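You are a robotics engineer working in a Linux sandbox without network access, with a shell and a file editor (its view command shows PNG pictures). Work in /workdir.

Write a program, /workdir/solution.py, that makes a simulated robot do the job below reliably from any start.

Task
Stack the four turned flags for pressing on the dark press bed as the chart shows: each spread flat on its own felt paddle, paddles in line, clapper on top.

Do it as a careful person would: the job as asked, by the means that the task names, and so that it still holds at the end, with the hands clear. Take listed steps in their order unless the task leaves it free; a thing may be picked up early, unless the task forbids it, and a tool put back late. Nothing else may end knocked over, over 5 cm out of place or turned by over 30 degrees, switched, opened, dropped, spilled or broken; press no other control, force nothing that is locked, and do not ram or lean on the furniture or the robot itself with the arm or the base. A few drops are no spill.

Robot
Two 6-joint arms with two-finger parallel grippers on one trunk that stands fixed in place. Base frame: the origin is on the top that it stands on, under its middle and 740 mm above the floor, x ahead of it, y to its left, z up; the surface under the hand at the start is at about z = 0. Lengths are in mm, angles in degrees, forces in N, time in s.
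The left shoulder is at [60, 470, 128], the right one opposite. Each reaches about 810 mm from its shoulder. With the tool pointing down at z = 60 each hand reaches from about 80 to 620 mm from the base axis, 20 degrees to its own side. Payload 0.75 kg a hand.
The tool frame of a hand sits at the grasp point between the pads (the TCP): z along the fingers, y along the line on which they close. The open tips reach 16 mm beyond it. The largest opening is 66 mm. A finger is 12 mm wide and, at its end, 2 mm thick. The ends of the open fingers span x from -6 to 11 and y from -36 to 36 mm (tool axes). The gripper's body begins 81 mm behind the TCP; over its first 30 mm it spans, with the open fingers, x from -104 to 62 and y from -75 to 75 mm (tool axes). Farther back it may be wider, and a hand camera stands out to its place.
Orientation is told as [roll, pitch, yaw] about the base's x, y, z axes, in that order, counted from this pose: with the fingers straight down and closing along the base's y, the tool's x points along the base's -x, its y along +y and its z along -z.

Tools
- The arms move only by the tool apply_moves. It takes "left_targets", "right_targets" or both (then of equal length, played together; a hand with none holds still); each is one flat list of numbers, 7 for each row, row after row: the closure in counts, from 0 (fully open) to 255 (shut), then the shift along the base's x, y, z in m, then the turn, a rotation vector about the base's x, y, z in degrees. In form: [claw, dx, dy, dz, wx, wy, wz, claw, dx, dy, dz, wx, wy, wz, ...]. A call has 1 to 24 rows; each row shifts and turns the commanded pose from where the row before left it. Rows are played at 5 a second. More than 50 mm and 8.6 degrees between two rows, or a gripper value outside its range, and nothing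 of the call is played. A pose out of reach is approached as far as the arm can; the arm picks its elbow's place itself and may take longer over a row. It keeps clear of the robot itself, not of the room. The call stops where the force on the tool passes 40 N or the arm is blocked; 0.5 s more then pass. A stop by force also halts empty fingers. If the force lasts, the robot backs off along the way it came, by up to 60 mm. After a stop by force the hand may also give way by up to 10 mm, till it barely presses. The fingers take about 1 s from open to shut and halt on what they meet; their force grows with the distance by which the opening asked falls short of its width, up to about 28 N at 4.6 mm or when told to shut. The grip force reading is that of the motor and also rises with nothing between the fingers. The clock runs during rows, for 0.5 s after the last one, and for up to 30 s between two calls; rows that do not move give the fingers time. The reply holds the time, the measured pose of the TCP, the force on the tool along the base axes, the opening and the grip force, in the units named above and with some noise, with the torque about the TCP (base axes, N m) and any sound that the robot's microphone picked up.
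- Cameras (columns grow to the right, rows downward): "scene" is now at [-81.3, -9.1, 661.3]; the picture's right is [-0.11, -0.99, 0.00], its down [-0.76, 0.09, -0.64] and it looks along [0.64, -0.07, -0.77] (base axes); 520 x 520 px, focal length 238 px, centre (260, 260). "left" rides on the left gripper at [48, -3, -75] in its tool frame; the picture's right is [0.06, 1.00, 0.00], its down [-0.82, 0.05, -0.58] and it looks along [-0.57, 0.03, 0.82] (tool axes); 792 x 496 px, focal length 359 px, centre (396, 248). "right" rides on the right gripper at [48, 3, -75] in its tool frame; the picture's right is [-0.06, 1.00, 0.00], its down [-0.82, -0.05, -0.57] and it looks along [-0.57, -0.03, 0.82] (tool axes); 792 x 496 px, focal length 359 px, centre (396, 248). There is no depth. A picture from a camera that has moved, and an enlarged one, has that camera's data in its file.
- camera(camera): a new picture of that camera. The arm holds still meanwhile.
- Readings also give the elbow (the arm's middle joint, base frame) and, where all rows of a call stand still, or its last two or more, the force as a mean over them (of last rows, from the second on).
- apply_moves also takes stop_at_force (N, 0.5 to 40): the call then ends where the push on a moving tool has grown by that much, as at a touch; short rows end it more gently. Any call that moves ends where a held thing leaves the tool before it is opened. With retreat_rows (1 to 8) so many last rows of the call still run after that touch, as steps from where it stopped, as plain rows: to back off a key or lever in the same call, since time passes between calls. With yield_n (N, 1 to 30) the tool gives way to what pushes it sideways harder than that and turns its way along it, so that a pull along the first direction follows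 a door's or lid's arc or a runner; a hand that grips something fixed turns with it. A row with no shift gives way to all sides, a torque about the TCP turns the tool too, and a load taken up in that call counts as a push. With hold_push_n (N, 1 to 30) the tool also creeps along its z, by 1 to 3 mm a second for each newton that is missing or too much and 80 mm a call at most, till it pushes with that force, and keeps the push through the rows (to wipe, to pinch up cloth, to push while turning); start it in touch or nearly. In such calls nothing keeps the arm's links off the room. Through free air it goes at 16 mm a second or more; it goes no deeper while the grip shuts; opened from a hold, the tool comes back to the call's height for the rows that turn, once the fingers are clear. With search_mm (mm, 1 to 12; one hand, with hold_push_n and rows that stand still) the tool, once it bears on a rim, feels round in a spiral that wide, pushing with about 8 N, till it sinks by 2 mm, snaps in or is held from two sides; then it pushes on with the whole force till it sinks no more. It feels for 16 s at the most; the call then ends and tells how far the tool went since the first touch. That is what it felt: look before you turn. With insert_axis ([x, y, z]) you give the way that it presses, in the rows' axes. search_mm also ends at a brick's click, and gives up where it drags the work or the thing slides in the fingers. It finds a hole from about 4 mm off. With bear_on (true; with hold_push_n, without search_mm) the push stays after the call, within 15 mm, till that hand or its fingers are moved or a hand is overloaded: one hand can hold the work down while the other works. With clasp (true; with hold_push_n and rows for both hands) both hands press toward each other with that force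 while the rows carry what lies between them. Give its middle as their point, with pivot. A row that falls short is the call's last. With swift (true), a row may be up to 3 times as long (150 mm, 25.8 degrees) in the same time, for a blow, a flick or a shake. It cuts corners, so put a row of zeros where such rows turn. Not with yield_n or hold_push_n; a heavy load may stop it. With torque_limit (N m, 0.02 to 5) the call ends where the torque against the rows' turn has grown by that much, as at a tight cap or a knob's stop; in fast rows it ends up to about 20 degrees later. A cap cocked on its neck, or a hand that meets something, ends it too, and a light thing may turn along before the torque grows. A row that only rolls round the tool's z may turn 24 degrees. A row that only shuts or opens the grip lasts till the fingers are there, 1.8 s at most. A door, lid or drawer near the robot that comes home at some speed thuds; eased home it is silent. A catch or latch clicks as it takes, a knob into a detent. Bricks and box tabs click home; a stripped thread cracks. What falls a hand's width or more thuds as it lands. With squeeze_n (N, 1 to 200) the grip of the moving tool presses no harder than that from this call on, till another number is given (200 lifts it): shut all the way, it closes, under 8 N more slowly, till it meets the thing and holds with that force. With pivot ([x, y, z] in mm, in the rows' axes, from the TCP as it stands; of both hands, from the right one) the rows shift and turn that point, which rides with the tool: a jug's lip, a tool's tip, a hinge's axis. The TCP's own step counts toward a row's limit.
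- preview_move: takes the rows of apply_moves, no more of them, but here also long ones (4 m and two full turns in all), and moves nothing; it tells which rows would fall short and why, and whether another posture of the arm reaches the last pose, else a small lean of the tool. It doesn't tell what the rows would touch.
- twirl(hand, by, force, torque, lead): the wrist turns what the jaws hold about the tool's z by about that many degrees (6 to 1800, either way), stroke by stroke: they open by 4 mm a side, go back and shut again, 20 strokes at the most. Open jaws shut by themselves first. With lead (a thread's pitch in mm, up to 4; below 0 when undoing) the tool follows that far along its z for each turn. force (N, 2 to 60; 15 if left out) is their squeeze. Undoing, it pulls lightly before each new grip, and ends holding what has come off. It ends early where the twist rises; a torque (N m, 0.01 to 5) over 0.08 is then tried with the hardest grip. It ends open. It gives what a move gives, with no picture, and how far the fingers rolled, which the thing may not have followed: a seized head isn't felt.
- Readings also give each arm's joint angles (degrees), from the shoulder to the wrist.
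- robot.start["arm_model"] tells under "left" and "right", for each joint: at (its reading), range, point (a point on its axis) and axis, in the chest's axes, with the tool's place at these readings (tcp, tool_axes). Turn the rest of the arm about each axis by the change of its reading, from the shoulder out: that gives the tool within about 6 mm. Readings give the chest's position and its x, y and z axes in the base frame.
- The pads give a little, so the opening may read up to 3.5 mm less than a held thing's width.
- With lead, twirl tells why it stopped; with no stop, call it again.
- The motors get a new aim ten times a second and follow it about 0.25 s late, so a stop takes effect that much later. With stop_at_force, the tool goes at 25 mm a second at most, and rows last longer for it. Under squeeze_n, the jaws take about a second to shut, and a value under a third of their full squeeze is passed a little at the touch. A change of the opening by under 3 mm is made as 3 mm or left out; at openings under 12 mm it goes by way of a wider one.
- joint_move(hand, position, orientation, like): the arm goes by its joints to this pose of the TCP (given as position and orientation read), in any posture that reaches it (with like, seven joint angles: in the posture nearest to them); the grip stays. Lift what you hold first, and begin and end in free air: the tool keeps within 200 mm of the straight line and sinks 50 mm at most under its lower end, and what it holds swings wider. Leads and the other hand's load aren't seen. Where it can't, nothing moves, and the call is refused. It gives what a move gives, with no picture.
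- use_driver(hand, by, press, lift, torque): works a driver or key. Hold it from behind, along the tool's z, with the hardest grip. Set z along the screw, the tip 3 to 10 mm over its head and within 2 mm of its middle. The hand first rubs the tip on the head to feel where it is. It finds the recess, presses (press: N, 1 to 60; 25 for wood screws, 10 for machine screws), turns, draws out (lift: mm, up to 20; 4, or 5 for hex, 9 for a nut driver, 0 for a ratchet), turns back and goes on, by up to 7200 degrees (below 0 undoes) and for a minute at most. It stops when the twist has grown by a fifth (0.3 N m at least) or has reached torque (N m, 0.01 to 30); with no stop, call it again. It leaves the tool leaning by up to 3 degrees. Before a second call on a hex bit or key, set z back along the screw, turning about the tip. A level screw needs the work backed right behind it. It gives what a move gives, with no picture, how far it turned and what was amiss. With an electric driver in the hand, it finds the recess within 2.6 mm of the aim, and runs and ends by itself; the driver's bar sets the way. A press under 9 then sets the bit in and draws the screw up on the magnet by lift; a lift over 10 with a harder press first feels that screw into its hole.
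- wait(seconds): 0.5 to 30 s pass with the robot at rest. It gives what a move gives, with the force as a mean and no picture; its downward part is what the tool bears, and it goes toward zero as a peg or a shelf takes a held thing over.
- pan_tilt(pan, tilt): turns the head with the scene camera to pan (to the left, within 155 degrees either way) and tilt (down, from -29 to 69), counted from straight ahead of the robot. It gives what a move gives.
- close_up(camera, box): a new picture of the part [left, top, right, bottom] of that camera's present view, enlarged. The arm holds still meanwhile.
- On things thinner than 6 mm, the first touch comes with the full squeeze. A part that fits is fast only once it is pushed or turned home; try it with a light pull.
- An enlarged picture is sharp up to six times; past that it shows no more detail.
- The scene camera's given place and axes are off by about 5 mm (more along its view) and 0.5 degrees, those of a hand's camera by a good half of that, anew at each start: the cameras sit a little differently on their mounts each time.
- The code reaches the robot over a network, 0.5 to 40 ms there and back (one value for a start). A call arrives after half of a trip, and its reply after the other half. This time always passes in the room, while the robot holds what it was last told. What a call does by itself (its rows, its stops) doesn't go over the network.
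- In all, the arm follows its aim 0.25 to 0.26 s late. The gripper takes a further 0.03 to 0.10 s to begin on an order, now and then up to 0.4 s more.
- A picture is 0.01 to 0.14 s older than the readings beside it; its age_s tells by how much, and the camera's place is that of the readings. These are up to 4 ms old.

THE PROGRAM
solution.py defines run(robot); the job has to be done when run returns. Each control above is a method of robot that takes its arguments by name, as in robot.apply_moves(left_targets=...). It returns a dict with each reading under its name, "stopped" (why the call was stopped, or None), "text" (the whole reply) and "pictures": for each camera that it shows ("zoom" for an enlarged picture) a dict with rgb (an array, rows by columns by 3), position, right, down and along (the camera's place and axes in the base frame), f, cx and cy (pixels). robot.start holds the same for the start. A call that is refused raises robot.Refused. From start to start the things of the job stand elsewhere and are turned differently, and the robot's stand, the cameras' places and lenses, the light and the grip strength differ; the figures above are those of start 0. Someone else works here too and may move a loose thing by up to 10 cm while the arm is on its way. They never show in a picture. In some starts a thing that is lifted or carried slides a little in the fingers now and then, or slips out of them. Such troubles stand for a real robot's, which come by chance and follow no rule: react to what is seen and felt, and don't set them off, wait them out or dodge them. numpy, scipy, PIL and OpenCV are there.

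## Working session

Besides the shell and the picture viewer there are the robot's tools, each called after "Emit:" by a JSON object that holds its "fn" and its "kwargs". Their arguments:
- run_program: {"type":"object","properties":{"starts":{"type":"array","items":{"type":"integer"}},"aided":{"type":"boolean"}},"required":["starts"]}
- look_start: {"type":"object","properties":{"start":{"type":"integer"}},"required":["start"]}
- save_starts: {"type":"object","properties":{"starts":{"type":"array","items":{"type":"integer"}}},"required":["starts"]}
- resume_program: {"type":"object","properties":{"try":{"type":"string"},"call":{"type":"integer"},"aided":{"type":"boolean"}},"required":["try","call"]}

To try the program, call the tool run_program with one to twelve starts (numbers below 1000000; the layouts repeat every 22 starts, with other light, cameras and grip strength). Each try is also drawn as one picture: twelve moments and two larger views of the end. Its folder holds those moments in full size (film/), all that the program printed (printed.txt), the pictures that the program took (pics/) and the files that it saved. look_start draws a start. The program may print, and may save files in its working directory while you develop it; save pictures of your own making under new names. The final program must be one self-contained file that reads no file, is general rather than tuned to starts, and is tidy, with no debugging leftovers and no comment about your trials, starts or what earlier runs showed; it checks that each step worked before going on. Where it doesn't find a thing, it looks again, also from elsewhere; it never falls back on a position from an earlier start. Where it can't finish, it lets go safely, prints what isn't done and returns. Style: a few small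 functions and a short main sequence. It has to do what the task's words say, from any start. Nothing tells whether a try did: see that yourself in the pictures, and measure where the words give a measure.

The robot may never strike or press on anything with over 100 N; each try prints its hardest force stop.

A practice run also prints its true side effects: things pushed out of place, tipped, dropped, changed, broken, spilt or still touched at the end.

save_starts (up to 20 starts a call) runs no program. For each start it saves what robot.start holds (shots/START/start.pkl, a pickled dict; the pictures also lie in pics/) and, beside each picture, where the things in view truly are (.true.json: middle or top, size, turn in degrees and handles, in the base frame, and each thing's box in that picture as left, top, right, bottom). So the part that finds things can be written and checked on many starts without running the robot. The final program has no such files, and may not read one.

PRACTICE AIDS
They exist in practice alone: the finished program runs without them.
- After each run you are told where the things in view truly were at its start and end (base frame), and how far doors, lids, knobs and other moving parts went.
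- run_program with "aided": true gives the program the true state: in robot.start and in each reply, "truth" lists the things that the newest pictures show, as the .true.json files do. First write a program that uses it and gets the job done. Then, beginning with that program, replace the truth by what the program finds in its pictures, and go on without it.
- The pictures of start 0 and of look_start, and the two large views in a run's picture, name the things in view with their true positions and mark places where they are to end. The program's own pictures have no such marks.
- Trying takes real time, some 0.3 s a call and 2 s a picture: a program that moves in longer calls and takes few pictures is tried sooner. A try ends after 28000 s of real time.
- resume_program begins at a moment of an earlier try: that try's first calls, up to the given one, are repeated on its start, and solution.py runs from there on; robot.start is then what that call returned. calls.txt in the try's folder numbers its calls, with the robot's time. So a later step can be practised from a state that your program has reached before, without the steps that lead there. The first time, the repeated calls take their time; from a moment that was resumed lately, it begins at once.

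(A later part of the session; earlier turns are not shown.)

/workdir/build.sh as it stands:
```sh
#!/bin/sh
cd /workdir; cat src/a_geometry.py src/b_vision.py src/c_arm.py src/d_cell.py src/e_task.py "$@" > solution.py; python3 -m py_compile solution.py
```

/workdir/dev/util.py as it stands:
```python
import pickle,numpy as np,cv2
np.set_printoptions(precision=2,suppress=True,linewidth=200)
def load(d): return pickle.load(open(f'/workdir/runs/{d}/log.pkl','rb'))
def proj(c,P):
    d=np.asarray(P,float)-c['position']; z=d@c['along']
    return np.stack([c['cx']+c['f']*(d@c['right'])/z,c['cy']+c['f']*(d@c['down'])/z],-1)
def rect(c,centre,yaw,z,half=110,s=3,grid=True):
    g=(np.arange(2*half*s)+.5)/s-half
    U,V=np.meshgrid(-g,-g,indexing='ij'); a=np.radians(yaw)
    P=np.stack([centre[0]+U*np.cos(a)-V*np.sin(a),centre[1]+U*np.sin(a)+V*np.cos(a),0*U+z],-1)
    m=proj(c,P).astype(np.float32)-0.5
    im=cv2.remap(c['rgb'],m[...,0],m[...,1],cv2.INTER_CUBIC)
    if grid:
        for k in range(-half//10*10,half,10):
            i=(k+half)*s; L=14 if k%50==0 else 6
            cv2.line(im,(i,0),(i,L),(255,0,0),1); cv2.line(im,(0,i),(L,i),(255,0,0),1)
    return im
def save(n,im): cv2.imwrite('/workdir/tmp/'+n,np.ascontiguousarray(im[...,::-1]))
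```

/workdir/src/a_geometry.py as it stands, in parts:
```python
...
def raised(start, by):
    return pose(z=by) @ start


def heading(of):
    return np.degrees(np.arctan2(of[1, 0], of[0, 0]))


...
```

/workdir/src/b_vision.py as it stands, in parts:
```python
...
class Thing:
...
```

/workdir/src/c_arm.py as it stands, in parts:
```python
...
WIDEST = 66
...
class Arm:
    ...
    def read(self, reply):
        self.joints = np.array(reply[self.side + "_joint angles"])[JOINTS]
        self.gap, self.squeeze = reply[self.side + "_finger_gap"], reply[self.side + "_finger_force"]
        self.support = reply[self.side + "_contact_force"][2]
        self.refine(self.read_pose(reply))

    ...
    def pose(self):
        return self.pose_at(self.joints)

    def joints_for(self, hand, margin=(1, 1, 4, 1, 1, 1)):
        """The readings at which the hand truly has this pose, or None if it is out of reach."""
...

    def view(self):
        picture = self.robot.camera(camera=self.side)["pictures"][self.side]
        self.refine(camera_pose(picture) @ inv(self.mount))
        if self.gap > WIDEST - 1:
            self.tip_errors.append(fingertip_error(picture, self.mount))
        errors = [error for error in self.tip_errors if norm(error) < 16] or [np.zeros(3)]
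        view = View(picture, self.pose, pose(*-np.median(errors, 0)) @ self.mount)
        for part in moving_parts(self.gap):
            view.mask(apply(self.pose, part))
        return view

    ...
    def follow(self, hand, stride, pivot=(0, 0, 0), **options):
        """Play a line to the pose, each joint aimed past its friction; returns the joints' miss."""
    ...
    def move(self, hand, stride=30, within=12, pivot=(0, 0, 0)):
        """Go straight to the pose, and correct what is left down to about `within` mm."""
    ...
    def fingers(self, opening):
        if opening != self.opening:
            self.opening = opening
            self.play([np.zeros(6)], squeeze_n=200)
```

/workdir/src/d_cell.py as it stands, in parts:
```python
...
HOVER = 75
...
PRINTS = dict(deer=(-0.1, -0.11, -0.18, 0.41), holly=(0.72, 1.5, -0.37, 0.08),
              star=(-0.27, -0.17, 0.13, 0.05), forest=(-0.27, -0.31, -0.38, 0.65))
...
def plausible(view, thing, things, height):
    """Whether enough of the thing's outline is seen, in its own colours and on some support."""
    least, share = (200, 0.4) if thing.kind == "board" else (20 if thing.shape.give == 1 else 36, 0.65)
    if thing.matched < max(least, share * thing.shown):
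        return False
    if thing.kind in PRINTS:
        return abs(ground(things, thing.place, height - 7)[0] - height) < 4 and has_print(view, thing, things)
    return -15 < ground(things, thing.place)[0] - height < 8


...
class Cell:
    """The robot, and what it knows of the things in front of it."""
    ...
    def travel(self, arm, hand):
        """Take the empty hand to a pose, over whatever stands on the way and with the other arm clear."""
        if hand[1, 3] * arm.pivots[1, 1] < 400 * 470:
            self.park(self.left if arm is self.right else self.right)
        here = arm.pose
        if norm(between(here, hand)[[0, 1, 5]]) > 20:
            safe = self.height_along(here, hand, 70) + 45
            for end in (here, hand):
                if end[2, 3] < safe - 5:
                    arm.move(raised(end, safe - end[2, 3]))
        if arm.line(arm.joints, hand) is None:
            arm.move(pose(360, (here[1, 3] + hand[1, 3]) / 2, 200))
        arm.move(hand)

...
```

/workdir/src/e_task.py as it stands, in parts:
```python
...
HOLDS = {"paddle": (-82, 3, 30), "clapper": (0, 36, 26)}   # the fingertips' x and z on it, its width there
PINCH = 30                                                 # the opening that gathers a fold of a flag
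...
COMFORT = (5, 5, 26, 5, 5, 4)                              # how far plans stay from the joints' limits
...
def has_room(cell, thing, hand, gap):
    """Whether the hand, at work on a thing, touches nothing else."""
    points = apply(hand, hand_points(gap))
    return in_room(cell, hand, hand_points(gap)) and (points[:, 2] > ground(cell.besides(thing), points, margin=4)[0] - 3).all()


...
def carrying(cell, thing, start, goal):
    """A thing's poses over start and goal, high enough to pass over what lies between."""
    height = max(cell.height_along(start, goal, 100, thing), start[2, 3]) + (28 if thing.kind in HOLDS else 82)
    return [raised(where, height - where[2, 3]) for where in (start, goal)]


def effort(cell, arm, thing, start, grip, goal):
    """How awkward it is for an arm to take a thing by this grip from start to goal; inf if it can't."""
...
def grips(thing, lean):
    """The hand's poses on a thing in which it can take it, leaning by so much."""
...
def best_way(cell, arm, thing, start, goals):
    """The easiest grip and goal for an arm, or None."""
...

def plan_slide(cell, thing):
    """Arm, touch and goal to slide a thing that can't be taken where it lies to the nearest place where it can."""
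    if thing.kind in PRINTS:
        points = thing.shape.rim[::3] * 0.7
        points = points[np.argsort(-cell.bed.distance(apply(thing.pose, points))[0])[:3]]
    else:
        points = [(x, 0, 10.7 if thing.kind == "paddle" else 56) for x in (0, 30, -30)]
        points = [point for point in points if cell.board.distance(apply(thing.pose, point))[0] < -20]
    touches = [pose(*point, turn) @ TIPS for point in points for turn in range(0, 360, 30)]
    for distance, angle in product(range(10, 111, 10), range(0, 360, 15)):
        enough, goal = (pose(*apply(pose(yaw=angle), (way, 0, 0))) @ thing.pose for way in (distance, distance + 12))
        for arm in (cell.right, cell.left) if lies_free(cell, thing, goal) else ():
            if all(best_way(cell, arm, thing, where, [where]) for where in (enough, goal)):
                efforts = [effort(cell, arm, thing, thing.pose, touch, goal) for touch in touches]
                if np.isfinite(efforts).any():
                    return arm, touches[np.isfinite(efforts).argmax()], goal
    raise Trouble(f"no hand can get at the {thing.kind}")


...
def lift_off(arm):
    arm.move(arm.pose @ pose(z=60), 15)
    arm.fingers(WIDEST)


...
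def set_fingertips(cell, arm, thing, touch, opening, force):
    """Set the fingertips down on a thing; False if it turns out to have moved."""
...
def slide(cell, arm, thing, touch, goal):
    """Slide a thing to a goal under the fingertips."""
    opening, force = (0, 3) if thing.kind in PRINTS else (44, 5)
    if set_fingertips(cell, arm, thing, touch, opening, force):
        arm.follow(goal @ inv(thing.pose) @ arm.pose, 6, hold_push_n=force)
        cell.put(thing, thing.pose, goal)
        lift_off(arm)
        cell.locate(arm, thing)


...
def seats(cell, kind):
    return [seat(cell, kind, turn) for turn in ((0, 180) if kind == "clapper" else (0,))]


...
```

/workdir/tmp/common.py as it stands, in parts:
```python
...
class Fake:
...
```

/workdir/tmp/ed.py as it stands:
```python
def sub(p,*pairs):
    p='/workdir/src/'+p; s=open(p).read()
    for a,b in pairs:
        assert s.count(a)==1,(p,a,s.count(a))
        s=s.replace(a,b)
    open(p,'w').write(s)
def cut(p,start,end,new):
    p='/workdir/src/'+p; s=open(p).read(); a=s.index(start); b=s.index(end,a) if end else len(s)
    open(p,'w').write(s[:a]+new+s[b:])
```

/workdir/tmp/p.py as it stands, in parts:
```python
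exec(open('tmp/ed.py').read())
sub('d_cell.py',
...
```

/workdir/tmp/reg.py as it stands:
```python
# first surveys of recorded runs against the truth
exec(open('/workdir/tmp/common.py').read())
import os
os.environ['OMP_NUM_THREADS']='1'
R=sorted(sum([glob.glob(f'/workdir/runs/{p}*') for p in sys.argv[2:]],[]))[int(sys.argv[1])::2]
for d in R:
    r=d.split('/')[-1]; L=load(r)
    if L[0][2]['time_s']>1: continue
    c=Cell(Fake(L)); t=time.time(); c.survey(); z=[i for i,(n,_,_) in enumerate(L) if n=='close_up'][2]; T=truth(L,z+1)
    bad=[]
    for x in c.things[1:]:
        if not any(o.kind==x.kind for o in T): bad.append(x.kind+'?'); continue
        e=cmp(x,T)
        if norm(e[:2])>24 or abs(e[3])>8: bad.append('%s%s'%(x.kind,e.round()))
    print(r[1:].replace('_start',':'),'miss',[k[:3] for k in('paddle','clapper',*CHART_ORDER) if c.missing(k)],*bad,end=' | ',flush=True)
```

```bash
cd /workdir && python3 - <<'EOF'
exec(open('tmp/ed.py').read())
sub('e_task.py',
('''    opening, force = (0, 3) if thing.kind in PRINTS else (44, 5)
    if set_fingertips(cell, arm, thing, touch, opening, force):
        arm.follow(goal @ inv(thing.pose) @ arm.pose, 6, hold_push_n=force)
''','''    if set_fingertips(cell, arm, thing, touch, 0 if thing.kind in PRINTS else 44, 5):
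        arm.follow(goal @ inv(thing.pose) @ arm.pose, 6, hold_push_n=5)
'''),
('''    arm.move(arm.pose @ pose(z=60), 15)
    arm.fingers(WIDEST)
''','''    arm.move(arm.reachable(arm.pose @ pose(z=60)), 15)
    arm.fingers(WIDEST)
'''))
sub('d_cell.py',
('''                    arm.move(raised(end, safe - end[2, 3]))
''','''                    arm.move(arm.reachable(raised(end, safe - end[2, 3])))
'''),
('''else 36, 0.65)''','''else 36, 0.6)'''))
sub('c_arm.py',
('''    def view(self):
''','''    def reachable(self, hand):
        """The pose, or else the hand upright at its place, if it can't get there as it leans."""
        return hand if self.joints_for(hand) is not None else pose(*hand[:3, 3], heading(hand))

    def view(self):
'''))
EOF
python3 tmp/mkres.py 051_start49 172 && ./build.sh dev/hook.py dev/e18.py; export OMP_NUM_THREADS=1; (python3 tmp/reg.py 0 051 050 041 > tmp/r0.txt 2>&1 &  python3 tmp/reg.py 1 051 050 041 > tmp/r1.txt 2>&1; wait); cat tmp/r0.txt tmp/r1.txt | cut -c1-1500
```

```text
051_start49 172 5 ['board', 'bed', 'paddle', 'deer', 'paddle', 'holly', 'paddle', 'paddle', 'clapper', 'star', 'forest']
41:17 miss [] | 41:3 miss [] | 50:44 miss ['sta'] | 50:46 miss [] | 50:49 miss ['hol', 'sta'] | 51:46 miss [] | 51:50 miss ['sta'] | 51:53 miss [] | 51:55 miss [] | 41:19 miss [] | 41:6 miss ['sta'] | 50:45 miss ['sta'] | 50:48 miss ['sta'] | 50:51 miss [] star[   7.    0.   -0. -111.    0.] | 51:49 miss ['hol', 'sta'] | 51:52 miss [] | 51:54 miss [] | 51:56 miss [] | 
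```

Emit:
{"fn": "resume_program", "kwargs": {"try": "051_start49", "call": 172, "aided": true}}

```text
start 49: the program ran to its end; ended at 713 s after 264 calls; force stops 0; side effects: none; picture: runs/052_start49/film.png
truly, at the start (base frame, mm): felt paddle middle [283.0, -87.0, 19.0], turned -111.0 degrees; felt paddle middle [286.0, 65.0, 19.0], turned -90.0 degrees; felt paddle middle [287.0, 195.0, 19.0], turned -90.0 degrees; felt paddle middle [287.0, 325.0, 19.0], turned -90.0 degrees; turned deer flag middle [394.0, -505.0, 1.0], its own corners [[420.0, -543.0, 1.0], [420.0, -467.0, 1.0], [320.0, -505.0, 1.0], [320.0, -505.0, 1.0]], 100% lying open; turned holly flag middle [267.0, -396.0, 1.0], its own corners [[291.0, -435.0, 1.0], [294.0, -360.0, 1.0], [193.0, -393.0, 0.0], [193.0, -393.0, 0.0]], 100% lying open; turned star flag middle [395.0, -394.0, 1.0], its own corners [[422.0, -432.0, 1.0], [420.0, -356.0, 1.0], [322.0, -394.0, 0.0], [322.0, -394.0, 0.0]], 100% lying open; turned forest flag middle [259.0, -521.0, 1.0], its own corners [[272.0, -565.0, 1.0], [295.0, -493.0, 1.0], [189.0, -500.0, 0.0], [189.0, -500.0, 0.0]], 100% lying open; wooden clapper middle [451.0, 56.0, 40.0], turned -101.0 degrees; dark press bed middle [311.0, -313.0, 23.0], turned -87.0 degrees; blue project board middle [346.0, 29.0, 6.0], turned -90.0 degrees; pressing chart middle [625.0, 50.0, 133.0], turned -90.0 degrees
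truly, at the end (base frame, mm): felt paddle middle [306.0, -288.0, 42.0], turned -90.0 degrees; felt paddle middle [306.0, -289.0, 55.0], turned -91.0 degrees; felt paddle middle [305.0, -290.0, 68.0], turned -91.0 degrees; felt paddle middle [287.0, 325.0, 19.0], turned -90.0 degrees; turned star flag middle [559.0, -375.0, 1.0], its own corners [[594.0, -405.0, 1.0], [575.0, -332.0, 2.0], [488.0, -393.0, 0.0], [488.0, -393.0, 0.0]], 100% lying open; turned forest flag middle [259.0, -521.0, 1.0], its own corners [[272.0, -565.0, 1.0], [295.0, -493.0, 1.0], [189.0, -500.0, 0.0], [189.0, -500.0, 0.0]], 100% lying open; wooden clapper middle [451.0, 56.0, 40.0], turned -101.0 degrees; dark press bed middle [314.0, -283.0, 23.0], turned -90.0 degrees
Looking again: the star doesn't come to sit on the stack
Looking again: no hand can get at the star
Looking again: no hand can get at the star
Looking again: no hand can get at the star
Looking again: no hand can get at the star
Looking again: no hand can get at the star
Looking again: no hand can get at the star
Looking again: no hand can get at the star
Not stacked: star, paddle, forest, clapper
```

```bash
cd /workdir && grep -E "slide|press|look r.* star|xx" runs/052_start49/dev.txt | cut -c1-170 | head -50
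```

```text
8 t245 slide right star (382 -399 -0|-0 t0.0) grip (18 -25 16|0 t0.0) to (374 -430 -0|-0 t0.0)
10 t258   look r [ 2.   0.8 -1.   0.  -0.3  0.3] 44/54 star 28/28 (383 -396 -0|0 t0.0) err[-5 -2 0|0] T 1.0
12 t259   look r [-0.9  0.2  3.4 -0.  -0.2  0.3] 15/18 star 28/35 (383 -397 -0|1 t0.0) err[-5 -3 0|1] T 1.0
20 t267     press (402 -421 15|1 t0.2) gap 0.0 F [1.1, 0.8, 9.5]
24 t272   look r [-1.9  1.7  2.9  0.   0.1  0. ] 22/23 star 42/44 (381 -428 -0|-1 t0.0) err[-5 -2 0|1] T 1.0
24 t272 slide right star (381 -428 -0|-1 t0.0) grip (18 -25 16|0 t0.0) to (403 -428 -0|-1 t0.0)
26 t274   look r [ 0.1  0.8  0.6 -0.   0.2  0.1] 31/33 star 46/48 (381 -427 -0|-1 t0.0) err[-5 -1 0|0] T 1.0
28 t275   look r [-0.1  0.7  0.5 -0.   0.1  0.1] 9/9 star 40/41 (381 -427 -0|-1 t0.0) err[-5 -1 0|1] T 1.0
34 t282     press (400 -453 19|-1 t0.5) gap 0.0 F [0.6, -1.6, 9.8]
38 t286   look r [-0.4 -0.4 -0.7 -0.1  0.  -0. ] 18/19 star 46/48 (405 -429 -0|0 t0.0) err[-6 -1 0|1] T 1.0
38 t286 slide right star (405 -429 -0|0 t0.0) grip (18 -25 16|0 t0.0) to (427 -429 -0|0 t0.0)
40 t288   look r [-0.2 -0.2 -0.1 -0.1 -0.   0.1] 23/25 star 46/48 (405 -429 -0|0 t0.0) err[-6 -1 0|1] T 1.0
42 t289   look r [-0.2  0.2  0.3 -0.1 -0.   0.1] 12/12 star 40/41 (405 -429 -0|0 t0.0) err[-6 -1 0|1] T 1.0
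49 t296     press (424 -455 19|1 t0.5) gap 0.0 F [0.5, -0.5, 8.3]
53 t301   look r [ 0.8 -0.2 -0.5 -0.1 -0.1  0.1] 15/15 star 42/43 (423 -430 -0|2 t0.0) err[-5 -0 0|0] T 1.0
53 t301 slide right star (423 -430 -0|2 t0.0) grip (18 -25 16|0 t0.0) to (445 -430 -0|2 t0.0)
55 t302   look r [-0.7 -0.3 -0.2 -0.1  0.   0.1] 23/23 star 46/48 (422 -430 -0|3 t0.0) err[-6 -0 0|1] T 1.0
57 t304   look r [-0.5  0.   0.3 -0.  -0.   0. ] 11/11 star 40/41 (422 -430 -0|3 t0.0) err[-6 -1 0|1] T 1.0
63 t310     press (443 -455 19|3 t0.3) gap 0.0 F [0.3, 1.0, 9.5]
67 t315   look r [-0.5 -0.1 -0.3 -0.1  0.   0.1] 15/15 star 46/48 (448 -430 -0|3 t0.0) err[-6 -1 0|0] T 1.0
67 t315 slide right star (448 -430 -0|3 t0.0) grip (18 -25 16|0 t0.0) to (470 -430 -0|3 t0.0)
69 t316   look r [-0.1 -0.  -0.3 -0.   0.1  0.1] 16/16 star 46/48 (448 -430 -0|3 t0.0) err[-6 -1 0|0] T 1.0
71 t318   look r [-0.2 -0.   0.3  0.  -0.1  0. ] 12/12 star 40/41 (448 -430 -0|3 t0.0) err[-6 -1 0|1] T 1.0
78 t325     press (468 -453 18|3 t0.2) gap 0.0 F [1.4, 1.1, 7.2]
82 t329   look r [ 3.1 -0.1 -0.5 -0.1 -0.1 -0. ] 24/24 star 39/40 (462 -431 -0|4 t0.0) err[-3 -1 0|0] T 1.0
82 t329 slide right star (462 -431 -0|4 t0.0) grip (23 -24 16|0 t0.0) to (484 -431 -0|4 t0.0)
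84 t331   look r [-0.3 -0.1 -0.3 -0.   0.   0. ] 32/32 star 44/45 (462 -431 -0|4 t0.0) err[-3 -1 0|0] T 1.0
86 t332   look r [ 0.   0.2  0.  -0.  -0.   0. ] 12/12 star 39/40 (462 -431 -0|4 t0.0) err[-3 -1 0|1] T 1.0
92 t338     press (487 -454 18|4 t0.4) gap 0.0 F [2.2, 1.0, 10.1]
96 t343   look r [-1.3 -0.4 -0.5 -0.1  0.  -0. ] 18/18 star 44/45 (487 -430 -0|4 t0.0) err[-4 -1 -0|1] T 1.0
96 t343 slide right star (487 -430 -0|4 t0.0) grip (23 -24 16|0 t0.0) to (509 -430 -0|4 t0.0)
98 t344   look r [ 0.1 -0.   0.  -0.1  0.  -0. ] 22/22 star 44/45 (487 -430 -0|4 t0.0) err[-3 -1 -0|1] T 1.0
100 t346   look r [ 0.3  0.2  0.4 -0.  -0.   0. ] 13/13 star 40/41 (487 -430 -0|5 t0.0) err[-4 -1 -0|1] T 1.0
107 t353     press (513 -452 18|5 t0.1) gap 0.0 F [0.2, 0.2, 9.3]
111 t357   look r [ 0.7  0.2 -0.1 -0.1 -0.   0. ] 9/9 star 41/42 (505 -431 -0|8 t0.0) err[-2 -0 -0|0] T 1.0
111 t357 slide right star (505 -431 -0|8 t0.0) grip (23 -24 16|90 t0.0) to (527 -431 -0|8 t0.0)
113 t362   look r [ 0.  -1.7  0.8 -0.1  0.1  0.1] 117/123 star 56/58 (502 -430 -0|8 t0.0) err[-5 0 -0|0] T 1.0
115 t363   look r [ 1.  -1.2  0.4 -0.1  0.   0. ] 69/69 star 44/44 (502 -431 -0|8 t0.0) err[-5 0 -0|0] T 1.0
123 t372     press (529 -451 19|98 t0.4) gap 0.0 F [0.5, 0.3, 6.8]
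128 t377   look r [ 2.6 -0.7 -0.4 -0.1  0.   0.2] 74/74 star 53/55 (521 -433 -0|9 t0.0) err[-4 0 -0|0] T 1.0
128 t377   xx add_layer the star doesn't come to sit on the stack
133 t383 slide right star (523 -435 0|8 t0.1) grip (23 -15 16|150 t0.0) to (539 -419 0|8 t0.1)
136 t404   look r [ 3.1 -2.4  0.3  0.3 -0.1 -0.1] 130/155 star 64/68 (520 -435 0|9 t0.0) err[-5 -2 0|0] T 1.0
138 t406   look r [ 1.7  0.2  0.3 -0.2 -0.1  0.1] 67/71 star 60/63 (519 -435 0|9 t0.0) err[-6 -2 0|-0] T 1.0
145 t413     press (548 -447 20|159 t0.8) gap 0.0 F [6.8, -0.3, 7.7]
150 t418   look r [ 2.5  0.9 -0.6 -0.2 -0.   0.2] 101/106 star 65/68 (537 -424 0|9 t0.0) err[-6 -1 0|0] T 1.0
150 t418 slide right star (537 -424 0|9 t0.0) grip (23 -24 16|150 t0.0) to (537 -402 0|9 t0.0)
152 t420   look r [ 2.8 -0.6 -0.5  0.1 -0.1 -0. ] 122/144 star 65/68 (538 -425 0|9 t0.0) err[-6 -2 0|0] T 1.0
154 t421   look r [ 1.8 -0.5  0.2 -0.1 -0.1  0.1] 76/78 star 60/61 (537 -425 0|9 t0.0) err[-6 -2 0|-0] T 1.0
164 t431     press (564 -444 19|159 t0.3) gap 0.0 F [-0.1, -0.4, 6.7]
```

```bash
cd /workdir && grep survey runs/052_start49/dev.txt | head -2 | cut -c1-420; cat > tmp/eff.py <<'EOF'
# why effort is infinite: eff.py run call kind nstack [startrun]
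exec(open('/workdir/tmp/common.py').read())
import pickle
r,call,kind,n=sys.argv[1],int(sys.argv[2]),sys.argv[3],int(sys.argv[4]); L=load(sys.argv[5] if len(sys.argv)>5 else r); K=pickle.load(open(f'/workdir/runs/{r}/looks.pkl','rb'))
c=Cell(Fake(L)); k=[k for k in K if k['call']<=call][-1]; T=[Thing(a,b) for a,b,_,_ in k['things']]
c.board,c.bed,c.stack,c.loose=T[0],T[1],T[2:2+n],T[2+n:]
t=[x for x in c.loose if x.kind==kind][0]; arm=c.right; print(t.place,heading(t.pose))
for goal in seats(c,kind):
  for grip in grips(t,0):
    start=t.pose; gap=PINCH
    hands=[w@grip for w in (start,goal,*carrying(c,t,start,goal))]
    J=[arm.joints_for(h,COMFORT) for h in hands+[h@pose(z=HOVER) for h in hands[:2]]]
    print([None if j is None else j.round().astype(int).tolist() for j in J],[has_room(c,t,h,gap) for h in hands[:2]],effort(c,arm,t,start,grip,goal))
print(arm.limits.T)
EOF
python3 tmp/eff.py 052_start49 24 star 5 051_start49; python3 tmp/eff.py 051_start49 172 star 5;  python3 tmp/eff.py 051_start49 219 star 5
```

```text
6 t232 survey stack 5 boa(344 29 0|-1 t0.0) bed(312 -284 12|-1 t0.0) pad(320 -290 36|-1 t0.0) dee(338 -289 47|-5 t0.0) pad(321 -291 49|-1 t0.0) hol(335 -290 60|-0 t0.0) pad(306 325 12|-1 t0.0) cla(451 56 12|169 t0.0) for(250 -520 -0|-18 t0.1)
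133 t383 survey stack 5 boa(344 29 0|-1 t0.0) bed(310 -284 12|-1 t0.0) pad(320 -290 36|-1 t0.0) dee(338 -289 47|-5 t0.0) pad(322 -289 49|-1 t0.0) hol(335 -290 60|-0 t0.0) pad(306 325 12|-1 t0.0) cla(451 56 12|169 t0.0) sta(523 -435 0|8 t0.1) for(250 -520 -0|-18 t0.1)
[ 380.5 -428.    -0.1] -0.5059691355562852
[[7, 10, 122, 0, 49, -82], None, [7, -4, 106, 0, 77, -82], None, [7, 1, 116, 0, 63, -82], None] [np.True_, np.True_] inf
[[7, 9, 122, 0, 49, 98], None, [7, -4, 106, 0, 77, 98], None, [7, 1, 116, 0, 63, 98], None] [np.True_, np.True_] inf
[[-175. -104.    2. -175. -105. -175.]
 [ 175.   70.  178.  175.  126.  175.]]
[ 386.2 -394.7   -0. ] 0.10830387559032856
[[13, 11, 119, 0, 49, -77], None, [13, -2, 103, 0, 79, -77], None, [13, 3, 113, 0, 64, -77], None] [np.False_, np.True_] inf
[[13, 11, 119, 0, 49, 102], None, [13, -2, 103, 0, 79, 102], None, [13, 3, 113, 0, 64, 102], None] [np.False_, np.True_] inf
[[-175. -104.    2. -175. -105. -175.]
 [ 175.   70.  178.  175.  126.  175.]]
[ 363.3 -432.4    0.1] 0.39179724489729956
[[7, 7, 126, 0, 47, -83], [32, 2, 116, 0, 63, -57], [7, -7, 109, 0, 78, -84], [32, -4, 105, 0, 79, -57], [7, -2, 119, 0, 62, -83], [32, -3, 106, 0, 77, -57]] [np.True_, np.True_] 5.0
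[[7, 7, 126, 0, 47, 96], [32, 2, 116, 0, 63, 123], [7, -7, 109, 0, 78, 96], [32, -4, 105, 0, 79, 123], [7, -2, 119, 0, 62, 96], [32, -3, 106, 0, 77, 123]] [np.True_, np.True_] 5.0
[[-175. -104.    2. -175. -105. -175.]
 [ 175.   70.  178.  175.  126.  175.]]
```

```bash
cd /workdir && python3 - <<'EOF'
exec(open('tmp/ed.py').read())
sub('d_cell.py',
('''    least, share = (200, 0.4) if thing.kind == "board" else (20 if thing.shape.give == 1 else 36, 0.6)
    if thing.matched < max(least, share * thing.shown):
''','''    least = 200 if thing.kind == "board" else 20 if thing.shape.give == 1 else 36
    if thing.matched < max(least, {"board": 0.4, "clapper": 0.6}.get(thing.kind, 0.65) * thing.shown):
'''))
sub('e_task.py',
('def plan_slide(cell, thing):','def plan_slide(cell, thing, goals):'),
('''            if all(best_way(cell, arm, thing, where, [where]) for where in (enough, goal)):
''','''            if all(best_way(cell, arm, thing, where, [where] if thing.kind in HOLDS else goals) for where in (enough, goal)):
'''),
('plan_slide(cell, thing)\n','plan_slide(cell, thing, goals)\n'))
EOF
./build.sh dev/hook.py && echo built
```

```text
built
```

Emit:
{"fn": "run_program", "kwargs": {"starts": [57,58,59,60,61,62,63,66,67,69,70,73], "aided": true}}

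```text
start 57: the program ran to its end; ended at 424 s after 327 calls; force stops 0; side effects: none; picture: runs/053_start57/film.png
truly, at the start (base frame, mm): felt paddle middle [290.0, -62.0, 19.0], turned -90.0 degrees; felt paddle middle [291.0, 68.0, 19.0], turned -90.0 degrees; felt paddle middle [321.0, 220.0, 19.0], turned 94.0 degrees; felt paddle middle [251.0, 384.0, 19.0], turned -108.0 degrees; turned deer flag middle [394.0, -505.0, 1.0], its own corners [[420.0, -543.0, 1.0], [420.0, -467.0, 1.0], [320.0, -505.0, 1.0], [320.0, -505.0, 1.0]], 100% lying open; turned holly flag middle [267.0, -396.0, 1.0], its own corners [[291.0, -435.0, 1.0], [294.0, -360.0, 1.0], [193.0, -393.0, 0.0], [193.0, -393.0, 0.0]], 100% lying open; turned star flag middle [395.0, -394.0, 1.0], its own corners [[422.0, -432.0, 1.0], [420.0, -356.0, 1.0], [322.0, -394.0, 0.0], [322.0, -394.0, 0.0]], 100% lying open; turned forest flag middle [259.0, -521.0, 1.0], its own corners [[272.0, -565.0, 1.0], [295.0, -493.0, 1.0], [189.0, -500.0, 0.0], [189.0, -500.0, 0.0]], 100% lying open; wooden clapper middle [452.0, 55.0, 40.0], turned -161.0 degrees; dark press bed middle [364.0, -302.0, 23.0], turned 177.0 degrees; blue project board middle [351.0, 32.0, 6.0], turned -90.0 degrees
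truly, at the end (base frame, mm): felt paddle middle [351.0, -269.0, 42.0], turned -90.0 degrees; felt paddle middle [351.0, -269.0, 55.0], turned -89.0 degrees; felt paddle middle [350.0, -269.0, 68.0], turned -89.0 degrees; felt paddle middle [349.0, -269.0, 81.0], turned -89.0 degrees; wooden clapper middle [369.0, -268.0, 116.0], turned 91.0 degrees; dark press bed middle [359.0, -270.0, 23.0], turned 180.0 degrees
The stack is complete.

start 58: the program ran to its end; ended at 425 s after 348 calls; force stops 0; side effects: none; picture: runs/053_start58/film.png
truly, at the start (base frame, mm): felt paddle middle [290.0, -45.0, 19.0], turned -90.0 degrees; felt paddle middle [169.0, 95.0, 16.0], turned -93.0 degrees; felt paddle middle [290.0, 215.0, 19.0], turned -90.0 degrees; felt paddle middle [276.0, 395.0, 19.0], turned -113.0 degrees; turned deer flag middle [394.0, -505.0, 1.0], its own corners [[420.0, -543.0, 1.0], [420.0, -467.0, 1.0], [320.0, -505.0, 1.0], [320.0, -505.0, 1.0]], 100% lying open; turned holly flag middle [267.0, -396.0, 1.0], its own corners [[291.0, -435.0, 1.0], [294.0, -360.0, 1.0], [194.0, -393.0, 0.0], [194.0, -393.0, 0.0]], 100% lying open; turned star flag middle [395.0, -394.0, 1.0], its own corners [[422.0, -432.0, 1.0], [421.0, -356.0, 1.0], [322.0, -394.0, 0.0], [322.0, -394.0, 0.0]], 100% lying open; turned forest flag middle [259.0, -521.0, 1.0], its own corners [[272.0, -564.0, 1.0], [296.0, -493.0, 1.0], [189.0, -499.0, 0.0], [189.0, -499.0, 0.0]], 100% lying open; wooden clapper middle [426.0, 77.0, 40.0], turned -104.0 degrees; dark press bed middle [312.0, -229.0, 24.0], turned 20.0 degrees
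truly, at the end (base frame, mm): felt paddle middle [304.0, -232.0, 43.0], turned -70.0 degrees; felt paddle middle [303.0, -233.0, 56.0], turned -70.0 degrees; felt paddle middle [303.0, -232.0, 69.0], turned -70.0 degrees; felt paddle middle [302.0, -232.0, 82.0], turned -69.0 degrees; wooden clapper middle [319.0, -227.0, 117.0], turned 111.0 degrees; dark press bed middle [312.0, -229.0, 24.0], turned 20.0 degrees
The stack is complete.

start 59: the program ran to its end; ended at 396 s after 310 calls; force stops 0; side effects: none; picture: runs/053_start59/film.png
truly, at the start (base frame, mm): felt paddle middle [236.0, -48.0, 19.0], turned -87.0 degrees; felt paddle middle [271.0, 86.0, 19.0], turned -92.0 degrees; felt paddle middle [276.0, 216.0, 19.0], turned -92.0 degrees; felt paddle middle [292.0, 377.0, 19.0], turned 39.0 degrees; turned deer flag middle [394.0, -505.0, 1.0], its own corners [[420.0, -543.0, 1.0], [420.0, -467.0, 1.0], [320.0, -505.0, 1.0], [320.0, -505.0, 1.0]], 100% lying open; turned holly flag middle [267.0, -396.0, 1.0], its own corners [[291.0, -435.0, 1.0], [294.0, -360.0, 1.0], [194.0, -393.0, 0.0], [194.0, -393.0, 0.0]], 100% lying open; turned star flag middle [395.0, -394.0, 1.0], its own corners [[422.0, -432.0, 1.0], [421.0, -356.0, 1.0], [322.0, -394.0, 0.0], [322.0, -394.0, 0.0]], 100% lying open; turned forest flag middle [259.0, -521.0, 1.0], its own corners [[272.0, -564.0, 1.0], [296.0, -493.0, 1.0], [189.0, -499.0, 0.0], [189.0, -499.0, 0.0]], 100% lying open; wooden clapper middle [434.0, 15.0, 40.0], turned -2.0 degrees; dark press bed middle [312.0, -268.0, 24.0], turned -69.0 degrees; blue project board middle [330.0, 49.0, 6.0], turned -92.0 degrees; pressing chart middle [617.0, 91.0, 133.0], turned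 -90.0 degrees
truly, at the end (base frame, mm): felt paddle middle [293.0, -237.0, 43.0], turned -69.0 degrees; felt paddle middle [291.0, -238.0, 56.0], turned -69.0 degrees; felt paddle middle [289.0, -238.0, 69.0], turned -69.0 degrees; felt paddle middle [289.0, -237.0, 82.0], turned -69.0 degrees; wooden clapper middle [303.0, -230.0, 117.0], turned -69.0 degrees; dark press bed middle [300.0, -232.0, 24.0], turned -69.0 degrees
The stack is complete.

start 60: the program ran to its end; ended at 438 s after 325 calls; force stops 0; side effects: none; picture: runs/053_start60/film.png
truly, at the start (base frame, mm): felt paddle middle [283.0, -41.0, 19.0], turned -90.0 degrees; felt paddle middle [283.0, 89.0, 19.0], turned -90.0 degrees; felt paddle middle [282.0, 219.0, 19.0], turned -90.0 degrees; felt paddle middle [294.0, 429.0, 19.0], turned -5.0 degrees; turned deer flag middle [394.0, -505.0, 1.0], its own corners [[420.0, -543.0, 1.0], [420.0, -467.0, 1.0], [320.0, -505.0, 1.0], [320.0, -505.0, 1.0]], 100% lying open; turned holly flag middle [267.0, -396.0, 1.0], its own corners [[291.0, -435.0, 1.0], [294.0, -360.0, 1.0], [194.0, -393.0, 0.0], [194.0, -393.0, 0.0]], 100% lying open; turned star flag middle [395.0, -394.0, 1.0], its own corners [[422.0, -432.0, 1.0], [421.0, -356.0, 1.0], [322.0, -394.0, 0.0], [322.0, -394.0, 0.0]], 100% lying open; turned forest flag middle [259.0, -521.0, 1.0], its own corners [[272.0, -564.0, 1.0], [296.0, -493.0, 1.0], [189.0, -499.0, 0.0], [189.0, -499.0, 0.0]], 100% lying open; wooden clapper middle [446.0, -97.0, 40.0], turned 104.0 degrees; dark press bed middle [372.0, -296.0, 23.0], turned 104.0 degrees
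truly, at the end (base frame, mm): felt paddle middle [363.0, -280.0, 42.0], turned -78.0 degrees; felt paddle middle [361.0, -278.0, 55.0], turned -77.0 degrees; felt paddle middle [361.0, -278.0, 68.0], turned -77.0 degrees; felt paddle middle [359.0, -278.0, 81.0], turned -76.0 degrees; wooden clapper middle [376.0, -274.0, 116.0], turned 105.0 degrees; dark press bed middle [369.0, -277.0, 23.0], turned 103.0 degrees
The stack is complete.

start 61: the program ran to its end; ended at 417 s after 349 calls; force stops 0; side effects: none; picture: runs/053_start61/film.png
truly, at the start (base frame, mm): felt paddle middle [255.0, 9.0, 19.0], turned -94.0 degrees; felt paddle middle [264.0, 139.0, 19.0], turned -94.0 degrees; felt paddle middle [272.0, 268.0, 19.0], turned -94.0 degrees; felt paddle middle [282.0, 449.0, 19.0], turned 153.0 degrees; turned deer flag middle [394.0, -505.0, 1.0], its own corners [[420.0, -543.0, 1.0], [420.0, -467.0, 1.0], [320.0, -505.0, 1.0], [320.0, -505.0, 1.0]], 100% lying open; turned holly flag middle [267.0, -396.0, 1.0], its own corners [[291.0, -435.0, 1.0], [294.0, -360.0, 1.0], [194.0, -393.0, 0.0], [194.0, -393.0, 0.0]], 100% lying open; turned star flag middle [395.0, -394.0, 1.0], its own corners [[422.0, -432.0, 1.0], [421.0, -356.0, 1.0], [322.0, -394.0, 0.0], [322.0, -394.0, 0.0]], 100% lying open; turned forest flag middle [259.0, -521.0, 1.0], its own corners [[272.0, -564.0, 1.0], [296.0, -493.0, 1.0], [189.0, -499.0, 0.0], [189.0, -499.0, 0.0]], 100% lying open; wooden clapper middle [424.0, 62.0, 40.0], turned -4.0 degrees; dark press bed middle [334.0, -222.0, 24.0], turned -166.0 degrees; blue project board middle [321.0, 100.0, 6.0], turned -94.0 degrees; pressing chart middle [621.0, 48.0, 133.0],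 turned -91.0 degrees
truly, at the end (base frame, mm): felt paddle middle [325.0, -224.0, 43.0], turned -76.0 degrees; felt paddle middle [325.0, -223.0, 56.0], turned -77.0 degrees; felt paddle middle [323.0, -222.0, 69.0], turned -76.0 degrees; felt paddle middle [320.0, -222.0, 82.0], turned -76.0 degrees; wooden clapper middle [333.0, -213.0, 117.0], turned -77.0 degrees; dark press bed middle [334.0, -222.0, 24.0], turned -166.0 degrees
Looking again: the left arm was stopped: stopped in row 4 (left hand): the held thing left the tool; the commanded pose is now the measured one
The stack is complete.

start 62: the program ran to its end; ended at 443 s after 354 calls; force stops 0; side effects: none; picture: runs/053_start62/film.png
truly, at the start (base frame, mm): felt paddle middle [273.0, -59.0, 19.0], turned -89.0 degrees; felt paddle middle [198.0, 92.0, 19.0], turned -91.0 degrees; felt paddle middle [266.0, 201.0, 19.0], turned -89.0 degrees; felt paddle middle [263.0, 331.0, 19.0], turned -89.0 degrees; turned deer flag middle [394.0, -505.0, 1.0], its own corners [[420.0, -543.0, 1.0], [420.0, -467.0, 1.0], [320.0, -505.0, 1.0], [320.0, -505.0, 1.0]], 100% lying open; turned holly flag middle [267.0, -396.0, 1.0], its own corners [[291.0, -435.0, 1.0], [294.0, -360.0, 1.0], [193.0, -393.0, 0.0], [193.0, -393.0, 0.0]], 100% lying open; turned star flag middle [395.0, -394.0, 1.0], its own corners [[422.0, -432.0, 1.0], [420.0, -356.0, 1.0], [322.0, -394.0, 0.0], [322.0, -394.0, 0.0]], 100% lying open; turned forest flag middle [259.0, -521.0, 1.0], its own corners [[272.0, -565.0, 1.0], [295.0, -493.0, 1.0], [189.0, -500.0, 0.0], [189.0, -500.0, 0.0]], 100% lying open; wooden clapper middle [436.0, 11.0, 40.0], turned 1.0 degrees; dark press bed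 middle [322.0, -312.0, 23.0], turned -103.0 degrees; blue project board middle [330.0, 38.0, 6.0], turned -89.0 degrees; pressing chart middle [619.0, 113.0, 133.0], turned -88.0 degrees
truly, at the end (base frame, mm): felt paddle middle [309.0, -285.0, 41.0], turned -97.0 degrees; felt paddle middle [308.0, -285.0, 55.0], turned -97.0 degrees; felt paddle middle [305.0, -285.0, 68.0], turned -97.0 degrees; felt paddle middle [303.0, -283.0, 81.0], turned -97.0 degrees; wooden clapper middle [325.0, -283.0, 116.0], turned 83.0 degrees; dark press bed middle [320.0, -277.0, 23.0], turned -97.0 degrees
The stack is complete.

start 63: the program ran to its end; ended at 543 s after 432 calls; force stops 0; side effects: none; picture: runs/053_start63/film.png
truly, at the start (base frame, mm): felt paddle middle [279.0, 7.0, 19.0], turned -90.0 degrees; felt paddle middle [179.0, 137.0, 19.0], turned -94.0 degrees; felt paddle middle [279.0, 267.0, 19.0], turned -90.0 degrees; felt paddle middle [237.0, 490.0, 19.0], turned -159.0 degrees; turned deer flag middle [394.0, -455.0, 1.0], its own corners [[420.0, -493.0, 1.0], [420.0, -417.0, 1.0], [320.0, -455.0, 1.0], [320.0, -455.0, 1.0]], 100% lying open; turned holly flag middle [267.0, -346.0, 1.0], its own corners [[291.0, -385.0, 1.0], [294.0, -310.0, 1.0], [193.0, -343.0, 0.0], [193.0, -343.0, 0.0]], 100% lying open; turned star flag middle [395.0, -344.0, 1.0], its own corners [[422.0, -382.0, 1.0], [420.0, -306.0, 1.0], [322.0, -344.0, 0.0], [322.0, -344.0, 0.0]], 100% lying open; turned forest flag middle [259.0, -471.0, 1.0], its own corners [[272.0, -515.0, 1.0], [295.0, -443.0, 1.0], [189.0, -450.0, 0.0], [189.0, -450.0, 0.0]], 100% lying open; wooden clapper middle [444.0, 72.0, 40.0], turned 0.0 degrees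; dark press bed middle [339.0, -229.0, 24.0], turned -150.0 degrees; blue project board middle [339.0, 102.0, 6.0], turned -90.0 degrees; pressing chart middle [619.0, 136.0, 133.0], turned -90.0 degrees
truly, at the end (base frame, mm): felt paddle middle [317.0, -195.0, 43.0], turned -60.0 degrees; felt paddle middle [315.0, -194.0, 56.0], turned -60.0 degrees; felt paddle middle [314.0, -194.0, 70.0], turned -60.0 degrees; felt paddle middle [312.0, -194.0, 83.0], turned -60.0 degrees; turned forest flag middle [349.0, -173.0, 89.0], its own corners [[390.0, -191.0, 90.0], [351.0, -127.0, 90.0], [287.0, -211.0, 88.0], [287.0, -211.0, 88.0]], 100% lying open; wooden clapper middle [324.0, -185.0, 117.0], turned -59.0 degrees; dark press bed middle [323.0, -193.0, 24.0], turned -151.0 degrees
The stack is complete.

start 66: the program ran to its end; ended at 417 s after 332 calls; force stops 0; side effects: none; picture: runs/053_start66/film.png
truly, at the start (base frame, mm): felt paddle middle [277.0, -47.0, 19.0], turned -91.0 degrees; felt paddle middle [278.0, 83.0, 19.0], turned -91.0 degrees; felt paddle middle [280.0, 213.0, 19.0], turned -91.0 degrees; felt paddle middle [266.0, 360.0, 19.0], turned -91.0 degrees; turned deer flag middle [394.0, -505.0, 1.0], its own corners [[420.0, -543.0, 1.0], [420.0, -467.0, 1.0], [320.0, -505.0, 1.0], [320.0, -505.0, 1.0]], 100% lying open; turned holly flag middle [267.0, -396.0, 1.0], its own corners [[291.0, -435.0, 1.0], [295.0, -360.0, 1.0], [194.0, -393.0, 0.0], [194.0, -393.0, 0.0]], 100% lying open; turned star flag middle [395.0, -394.0, 1.0], its own corners [[422.0, -432.0, 1.0], [421.0, -356.0, 1.0], [322.0, -394.0, 0.0], [322.0, -394.0, 0.0]], 100% lying open; turned forest flag middle [259.0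, -521.0, 1.0], its own corners [[272.0, -564.0, 1.0], [296.0, -493.0, 1.0], [189.0, -499.0, 0.0], [189.0, -499.0, 0.0]], 100% lying open; wooden clapper middle [429.0, -49.0, 40.0], turned -172.0 degrees; dark press bed middle [319.0, -324.0, 22.0], turned 22.0 degrees
truly, at the end (base frame, mm): felt paddle middle [309.0, -290.0, 41.0], turned -80.0 degrees; felt paddle middle [308.0, -288.0, 55.0], turned -80.0 degrees; felt paddle middle [309.0, -288.0, 68.0], turned -80.0 degrees; felt paddle middle [309.0, -287.0, 81.0], turned -80.0 degrees; wooden clapper middle [326.0, -284.0, 116.0], turned 100.0 degrees; dark press bed middle [316.0, -281.0, 23.0], turned 12.0 degrees
The stack is complete.

start 67: the program ran to its end; ended at 475 s after 390 calls; force stops 0; side effects: none; picture: runs/053_start67/film.png
truly, at the start (base frame, mm): felt paddle middle [231.0, -19.0, 19.0], turned 116.0 degrees; felt paddle middle [291.0, 142.0, 19.0], turned -90.0 degrees; felt paddle middle [291.0, 272.0, 19.0], turned -90.0 degrees; felt paddle middle [265.0, 456.0, 19.0], turned -76.0 degrees; turned deer flag middle [394.0, -455.0, 1.0], its own corners [[420.0, -493.0, 1.0], [420.0, -417.0, 1.0], [320.0, -455.0, 1.0], [320.0, -455.0, 1.0]], 100% lying open; turned holly flag middle [267.0, -346.0, 1.0], its own corners [[291.0, -385.0, 1.0], [294.0, -310.0, 1.0], [193.0, -343.0, 0.0], [193.0, -343.0, 0.0]], 100% lying open; turned star flag middle [395.0, -344.0, 1.0], its own corners [[422.0, -382.0, 1.0], [421.0, -306.0, 1.0], [322.0, -344.0, 0.0], [322.0, -344.0, 0.0]], 100% lying open; turned forest flag middle [259.0, -471.0, 1.0], its own corners [[272.0, -515.0, 1.0], [295.0, -443.0, 1.0], [189.0, -450.0, 0.0], [189.0, -450.0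, 0.0]], 100% lying open; wooden clapper middle [456.0, 77.0, 40.0], turned 0.0 degrees; dark press bed middle [344.0, -260.0, 23.0], turned 159.0 degrees; blue project board middle [351.0, 107.0, 6.0], turned -90.0 degrees; pressing chart middle [625.0, 100.0, 133.0], turned -90.0 degrees
truly, at the end (base frame, mm): felt paddle middle [341.0, -217.0, 42.0], turned -103.0 degrees; felt paddle middle [338.0, -215.0, 55.0], turned -103.0 degrees; felt paddle middle [337.0, -213.0, 68.0], turned -103.0 degrees; felt paddle middle [337.0, -212.0, 81.0], turned -103.0 degrees; turned forest flag middle [378.0, -222.0, 87.0], its own corners [[396.0, -263.0, 86.0], [412.0, -190.0, 88.0], [307.0, -207.0, 87.0], [307.0, -207.0, 87.0]], 100% lying open; wooden clapper middle [360.0, -217.0, 116.0], turned -103.0 degrees; dark press bed middle [347.0, -222.0, 23.0], turned 167.0 degrees
The stack is complete.

start 69: the program ran to its end; ended at 408 s after 327 calls; force stops 0; side effects: none; picture: runs/053_start69/film.png
truly, at the start (base frame, mm): felt paddle middle [286.0, -42.0, 19.0], turned -91.0 degrees; felt paddle middle [287.0, 88.0, 19.0], turned -91.0 degrees; felt paddle middle [228.0, 219.0, 19.0], turned 83.0 degrees; felt paddle middle [247.0, 400.0, 19.0], turned 5.0 degrees; turned deer flag middle [394.0, -505.0, 1.0], its own corners [[420.0, -543.0, 1.0], [420.0, -467.0, 1.0], [320.0, -505.0, 1.0], [320.0, -505.0, 1.0]], 100% lying open; turned holly flag middle [267.0, -396.0, 1.0], its own corners [[291.0, -435.0, 1.0], [294.0, -360.0, 1.0], [193.0, -393.0, 0.0], [193.0, -393.0, 0.0]], 100% lying open; turned star flag middle [395.0, -394.0, 1.0], its own corners [[422.0, -432.0, 1.0], [420.0, -356.0, 1.0], [322.0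, -394.0, 0.0], [322.0, -394.0, 0.0]], 100% lying open; turned forest flag middle [259.0, -521.0, 1.0], its own corners [[272.0, -565.0, 1.0], [295.0, -493.0, 1.0], [189.0, -500.0, 0.0], [189.0, -500.0, 0.0]], 100% lying open; wooden clapper middle [451.0, 116.0, 40.0], turned 83.0 degrees; dark press bed middle [315.0, -247.0, 24.0], turned 14.0 degrees; blue project board middle [347.0, 53.0, 6.0], turned -91.0 degrees
truly, at the end (base frame, mm): felt paddle middle [309.0, -249.0, 43.0], turned -76.0 degrees; felt paddle middle [309.0, -249.0, 56.0], turned -77.0 degrees; felt paddle middle [308.0, -248.0, 69.0], turned -77.0 degrees; felt paddle middle [307.0, -247.0, 82.0], turned -76.0 degrees; wooden clapper middle [323.0, -242.0, 117.0], turned -76.0 degrees; dark press bed middle [315.0, -247.0, 24.0], turned 14.0 degrees
The stack is complete.

start 70: the program ran to its end; ended at 398 s after 306 calls; force stops 0; side effects: none; picture: runs/053_start70/film.png
truly, at the start (base frame, mm): felt paddle middle [222.0, -75.0, 19.0], turned 87.0 degrees; felt paddle middle [291.0, 72.0, 19.0], turned -90.0 degrees; felt paddle middle [291.0, 202.0, 19.0], turned -90.0 degrees; felt paddle middle [291.0, 427.0, 17.0], turned -69.0 degrees; turned deer flag middle [394.0, -505.0, 1.0], its own corners [[420.0, -543.0, 1.0], [420.0, -467.0, 1.0], [320.0, -505.0, 1.0], [320.0, -505.0, 1.0]], 100% lying open; turned holly flag middle [267.0, -396.0, 1.0], its own corners [[291.0, -435.0, 1.0], [294.0, -360.0, 1.0], [194.0, -393.0, 0.0], [194.0, -393.0, 0.0]], 100% lying open; turned star flag middle [395.0, -394.0, 1.0], its own corners [[422.0, -432.0, 1.0], [421.0, -356.0, 1.0], [322.0, -394.0, 0.0], [322.0, -394.0, 0.0]], 100% lying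 open; turned forest flag middle [259.0, -521.0, 1.0], its own corners [[272.0, -564.0, 1.0], [296.0, -493.0, 1.0], [189.0, -499.0, 0.0], [189.0, -499.0, 0.0]], 100% lying open; wooden clapper middle [398.0, -98.0, 40.0], turned 16.0 degrees; dark press bed middle [393.0, -294.0, 24.0], turned 107.0 degrees
truly, at the end (base frame, mm): felt paddle middle [378.0, -262.0, 43.0], turned -73.0 degrees; felt paddle middle [379.0, -262.0, 56.0], turned -73.0 degrees; felt paddle middle [378.0, -263.0, 69.0], turned -74.0 degrees; felt paddle middle [379.0, -262.0, 82.0], turned -74.0 degrees; wooden clapper middle [387.0, -256.0, 117.0], turned -74.0 degrees; dark press bed middle [386.0, -261.0, 24.0], turned 107.0 degrees
The stack is complete.

start 73: the program ran to its end; ended at 441 s after 352 calls; force stops 0; side effects: none; picture: runs/053_start73/film.png
truly, at the start (base frame, mm): felt paddle middle [232.0, -32.0, 19.0], turned 89.0 degrees; felt paddle middle [277.0, 102.0, 19.0], turned -89.0 degrees; felt paddle middle [206.0, 231.0, 19.0], turned 95.0 degrees; felt paddle middle [266.0, 418.0, 19.0], turned 96.0 degrees; turned deer flag middle [394.0, -505.0, 1.0], its own corners [[420.0, -543.0, 1.0], [420.0, -467.0, 1.0], [320.0, -505.0, 1.0], [320.0, -505.0, 1.0]], 100% lying open; turned holly flag middle [267.0, -396.0, 1.0], its own corners [[291.0, -435.0, 1.0], [294.0, -360.0, 1.0], [194.0, -393.0, 0.0], [194.0, -393.0, 0.0]], 100% lying open; turned star flag middle [395.0, -394.0, 1.0], its own corners [[422.0, -432.0, 1.0], [421.0, -356.0, 1.0], [322.0, -394.0, 0.0], [322.0, -394.0, 0.0]], 100% lying open; turned forest flag middle [259.0, -521.0, 1.0], its own corners [[272.0, -564.0, 1.0], [296.0, -493.0, 1.0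], [189.0, -499.0, 0.0], [189.0, -499.0, 0.0]], 100% lying open; wooden clapper middle [440.0, 118.0, 40.0], turned 22.0 degrees; dark press bed middle [378.0, -262.0, 24.0], turned -162.0 degrees
truly, at the end (base frame, mm): felt paddle middle [370.0, -263.0, 43.0], turned -72.0 degrees; felt paddle middle [372.0, -262.0, 56.0], turned -72.0 degrees; felt paddle middle [371.0, -262.0, 69.0], turned -72.0 degrees; felt paddle middle [369.0, -262.0, 82.0], turned -72.0 degrees; wooden clapper middle [385.0, -255.0, 117.0], turned -73.0 degrees; dark press bed middle [378.0, -262.0, 24.0], turned -162.0 degrees
Looking again: the clapper has slipped out of the fingers
The stack is complete.
```

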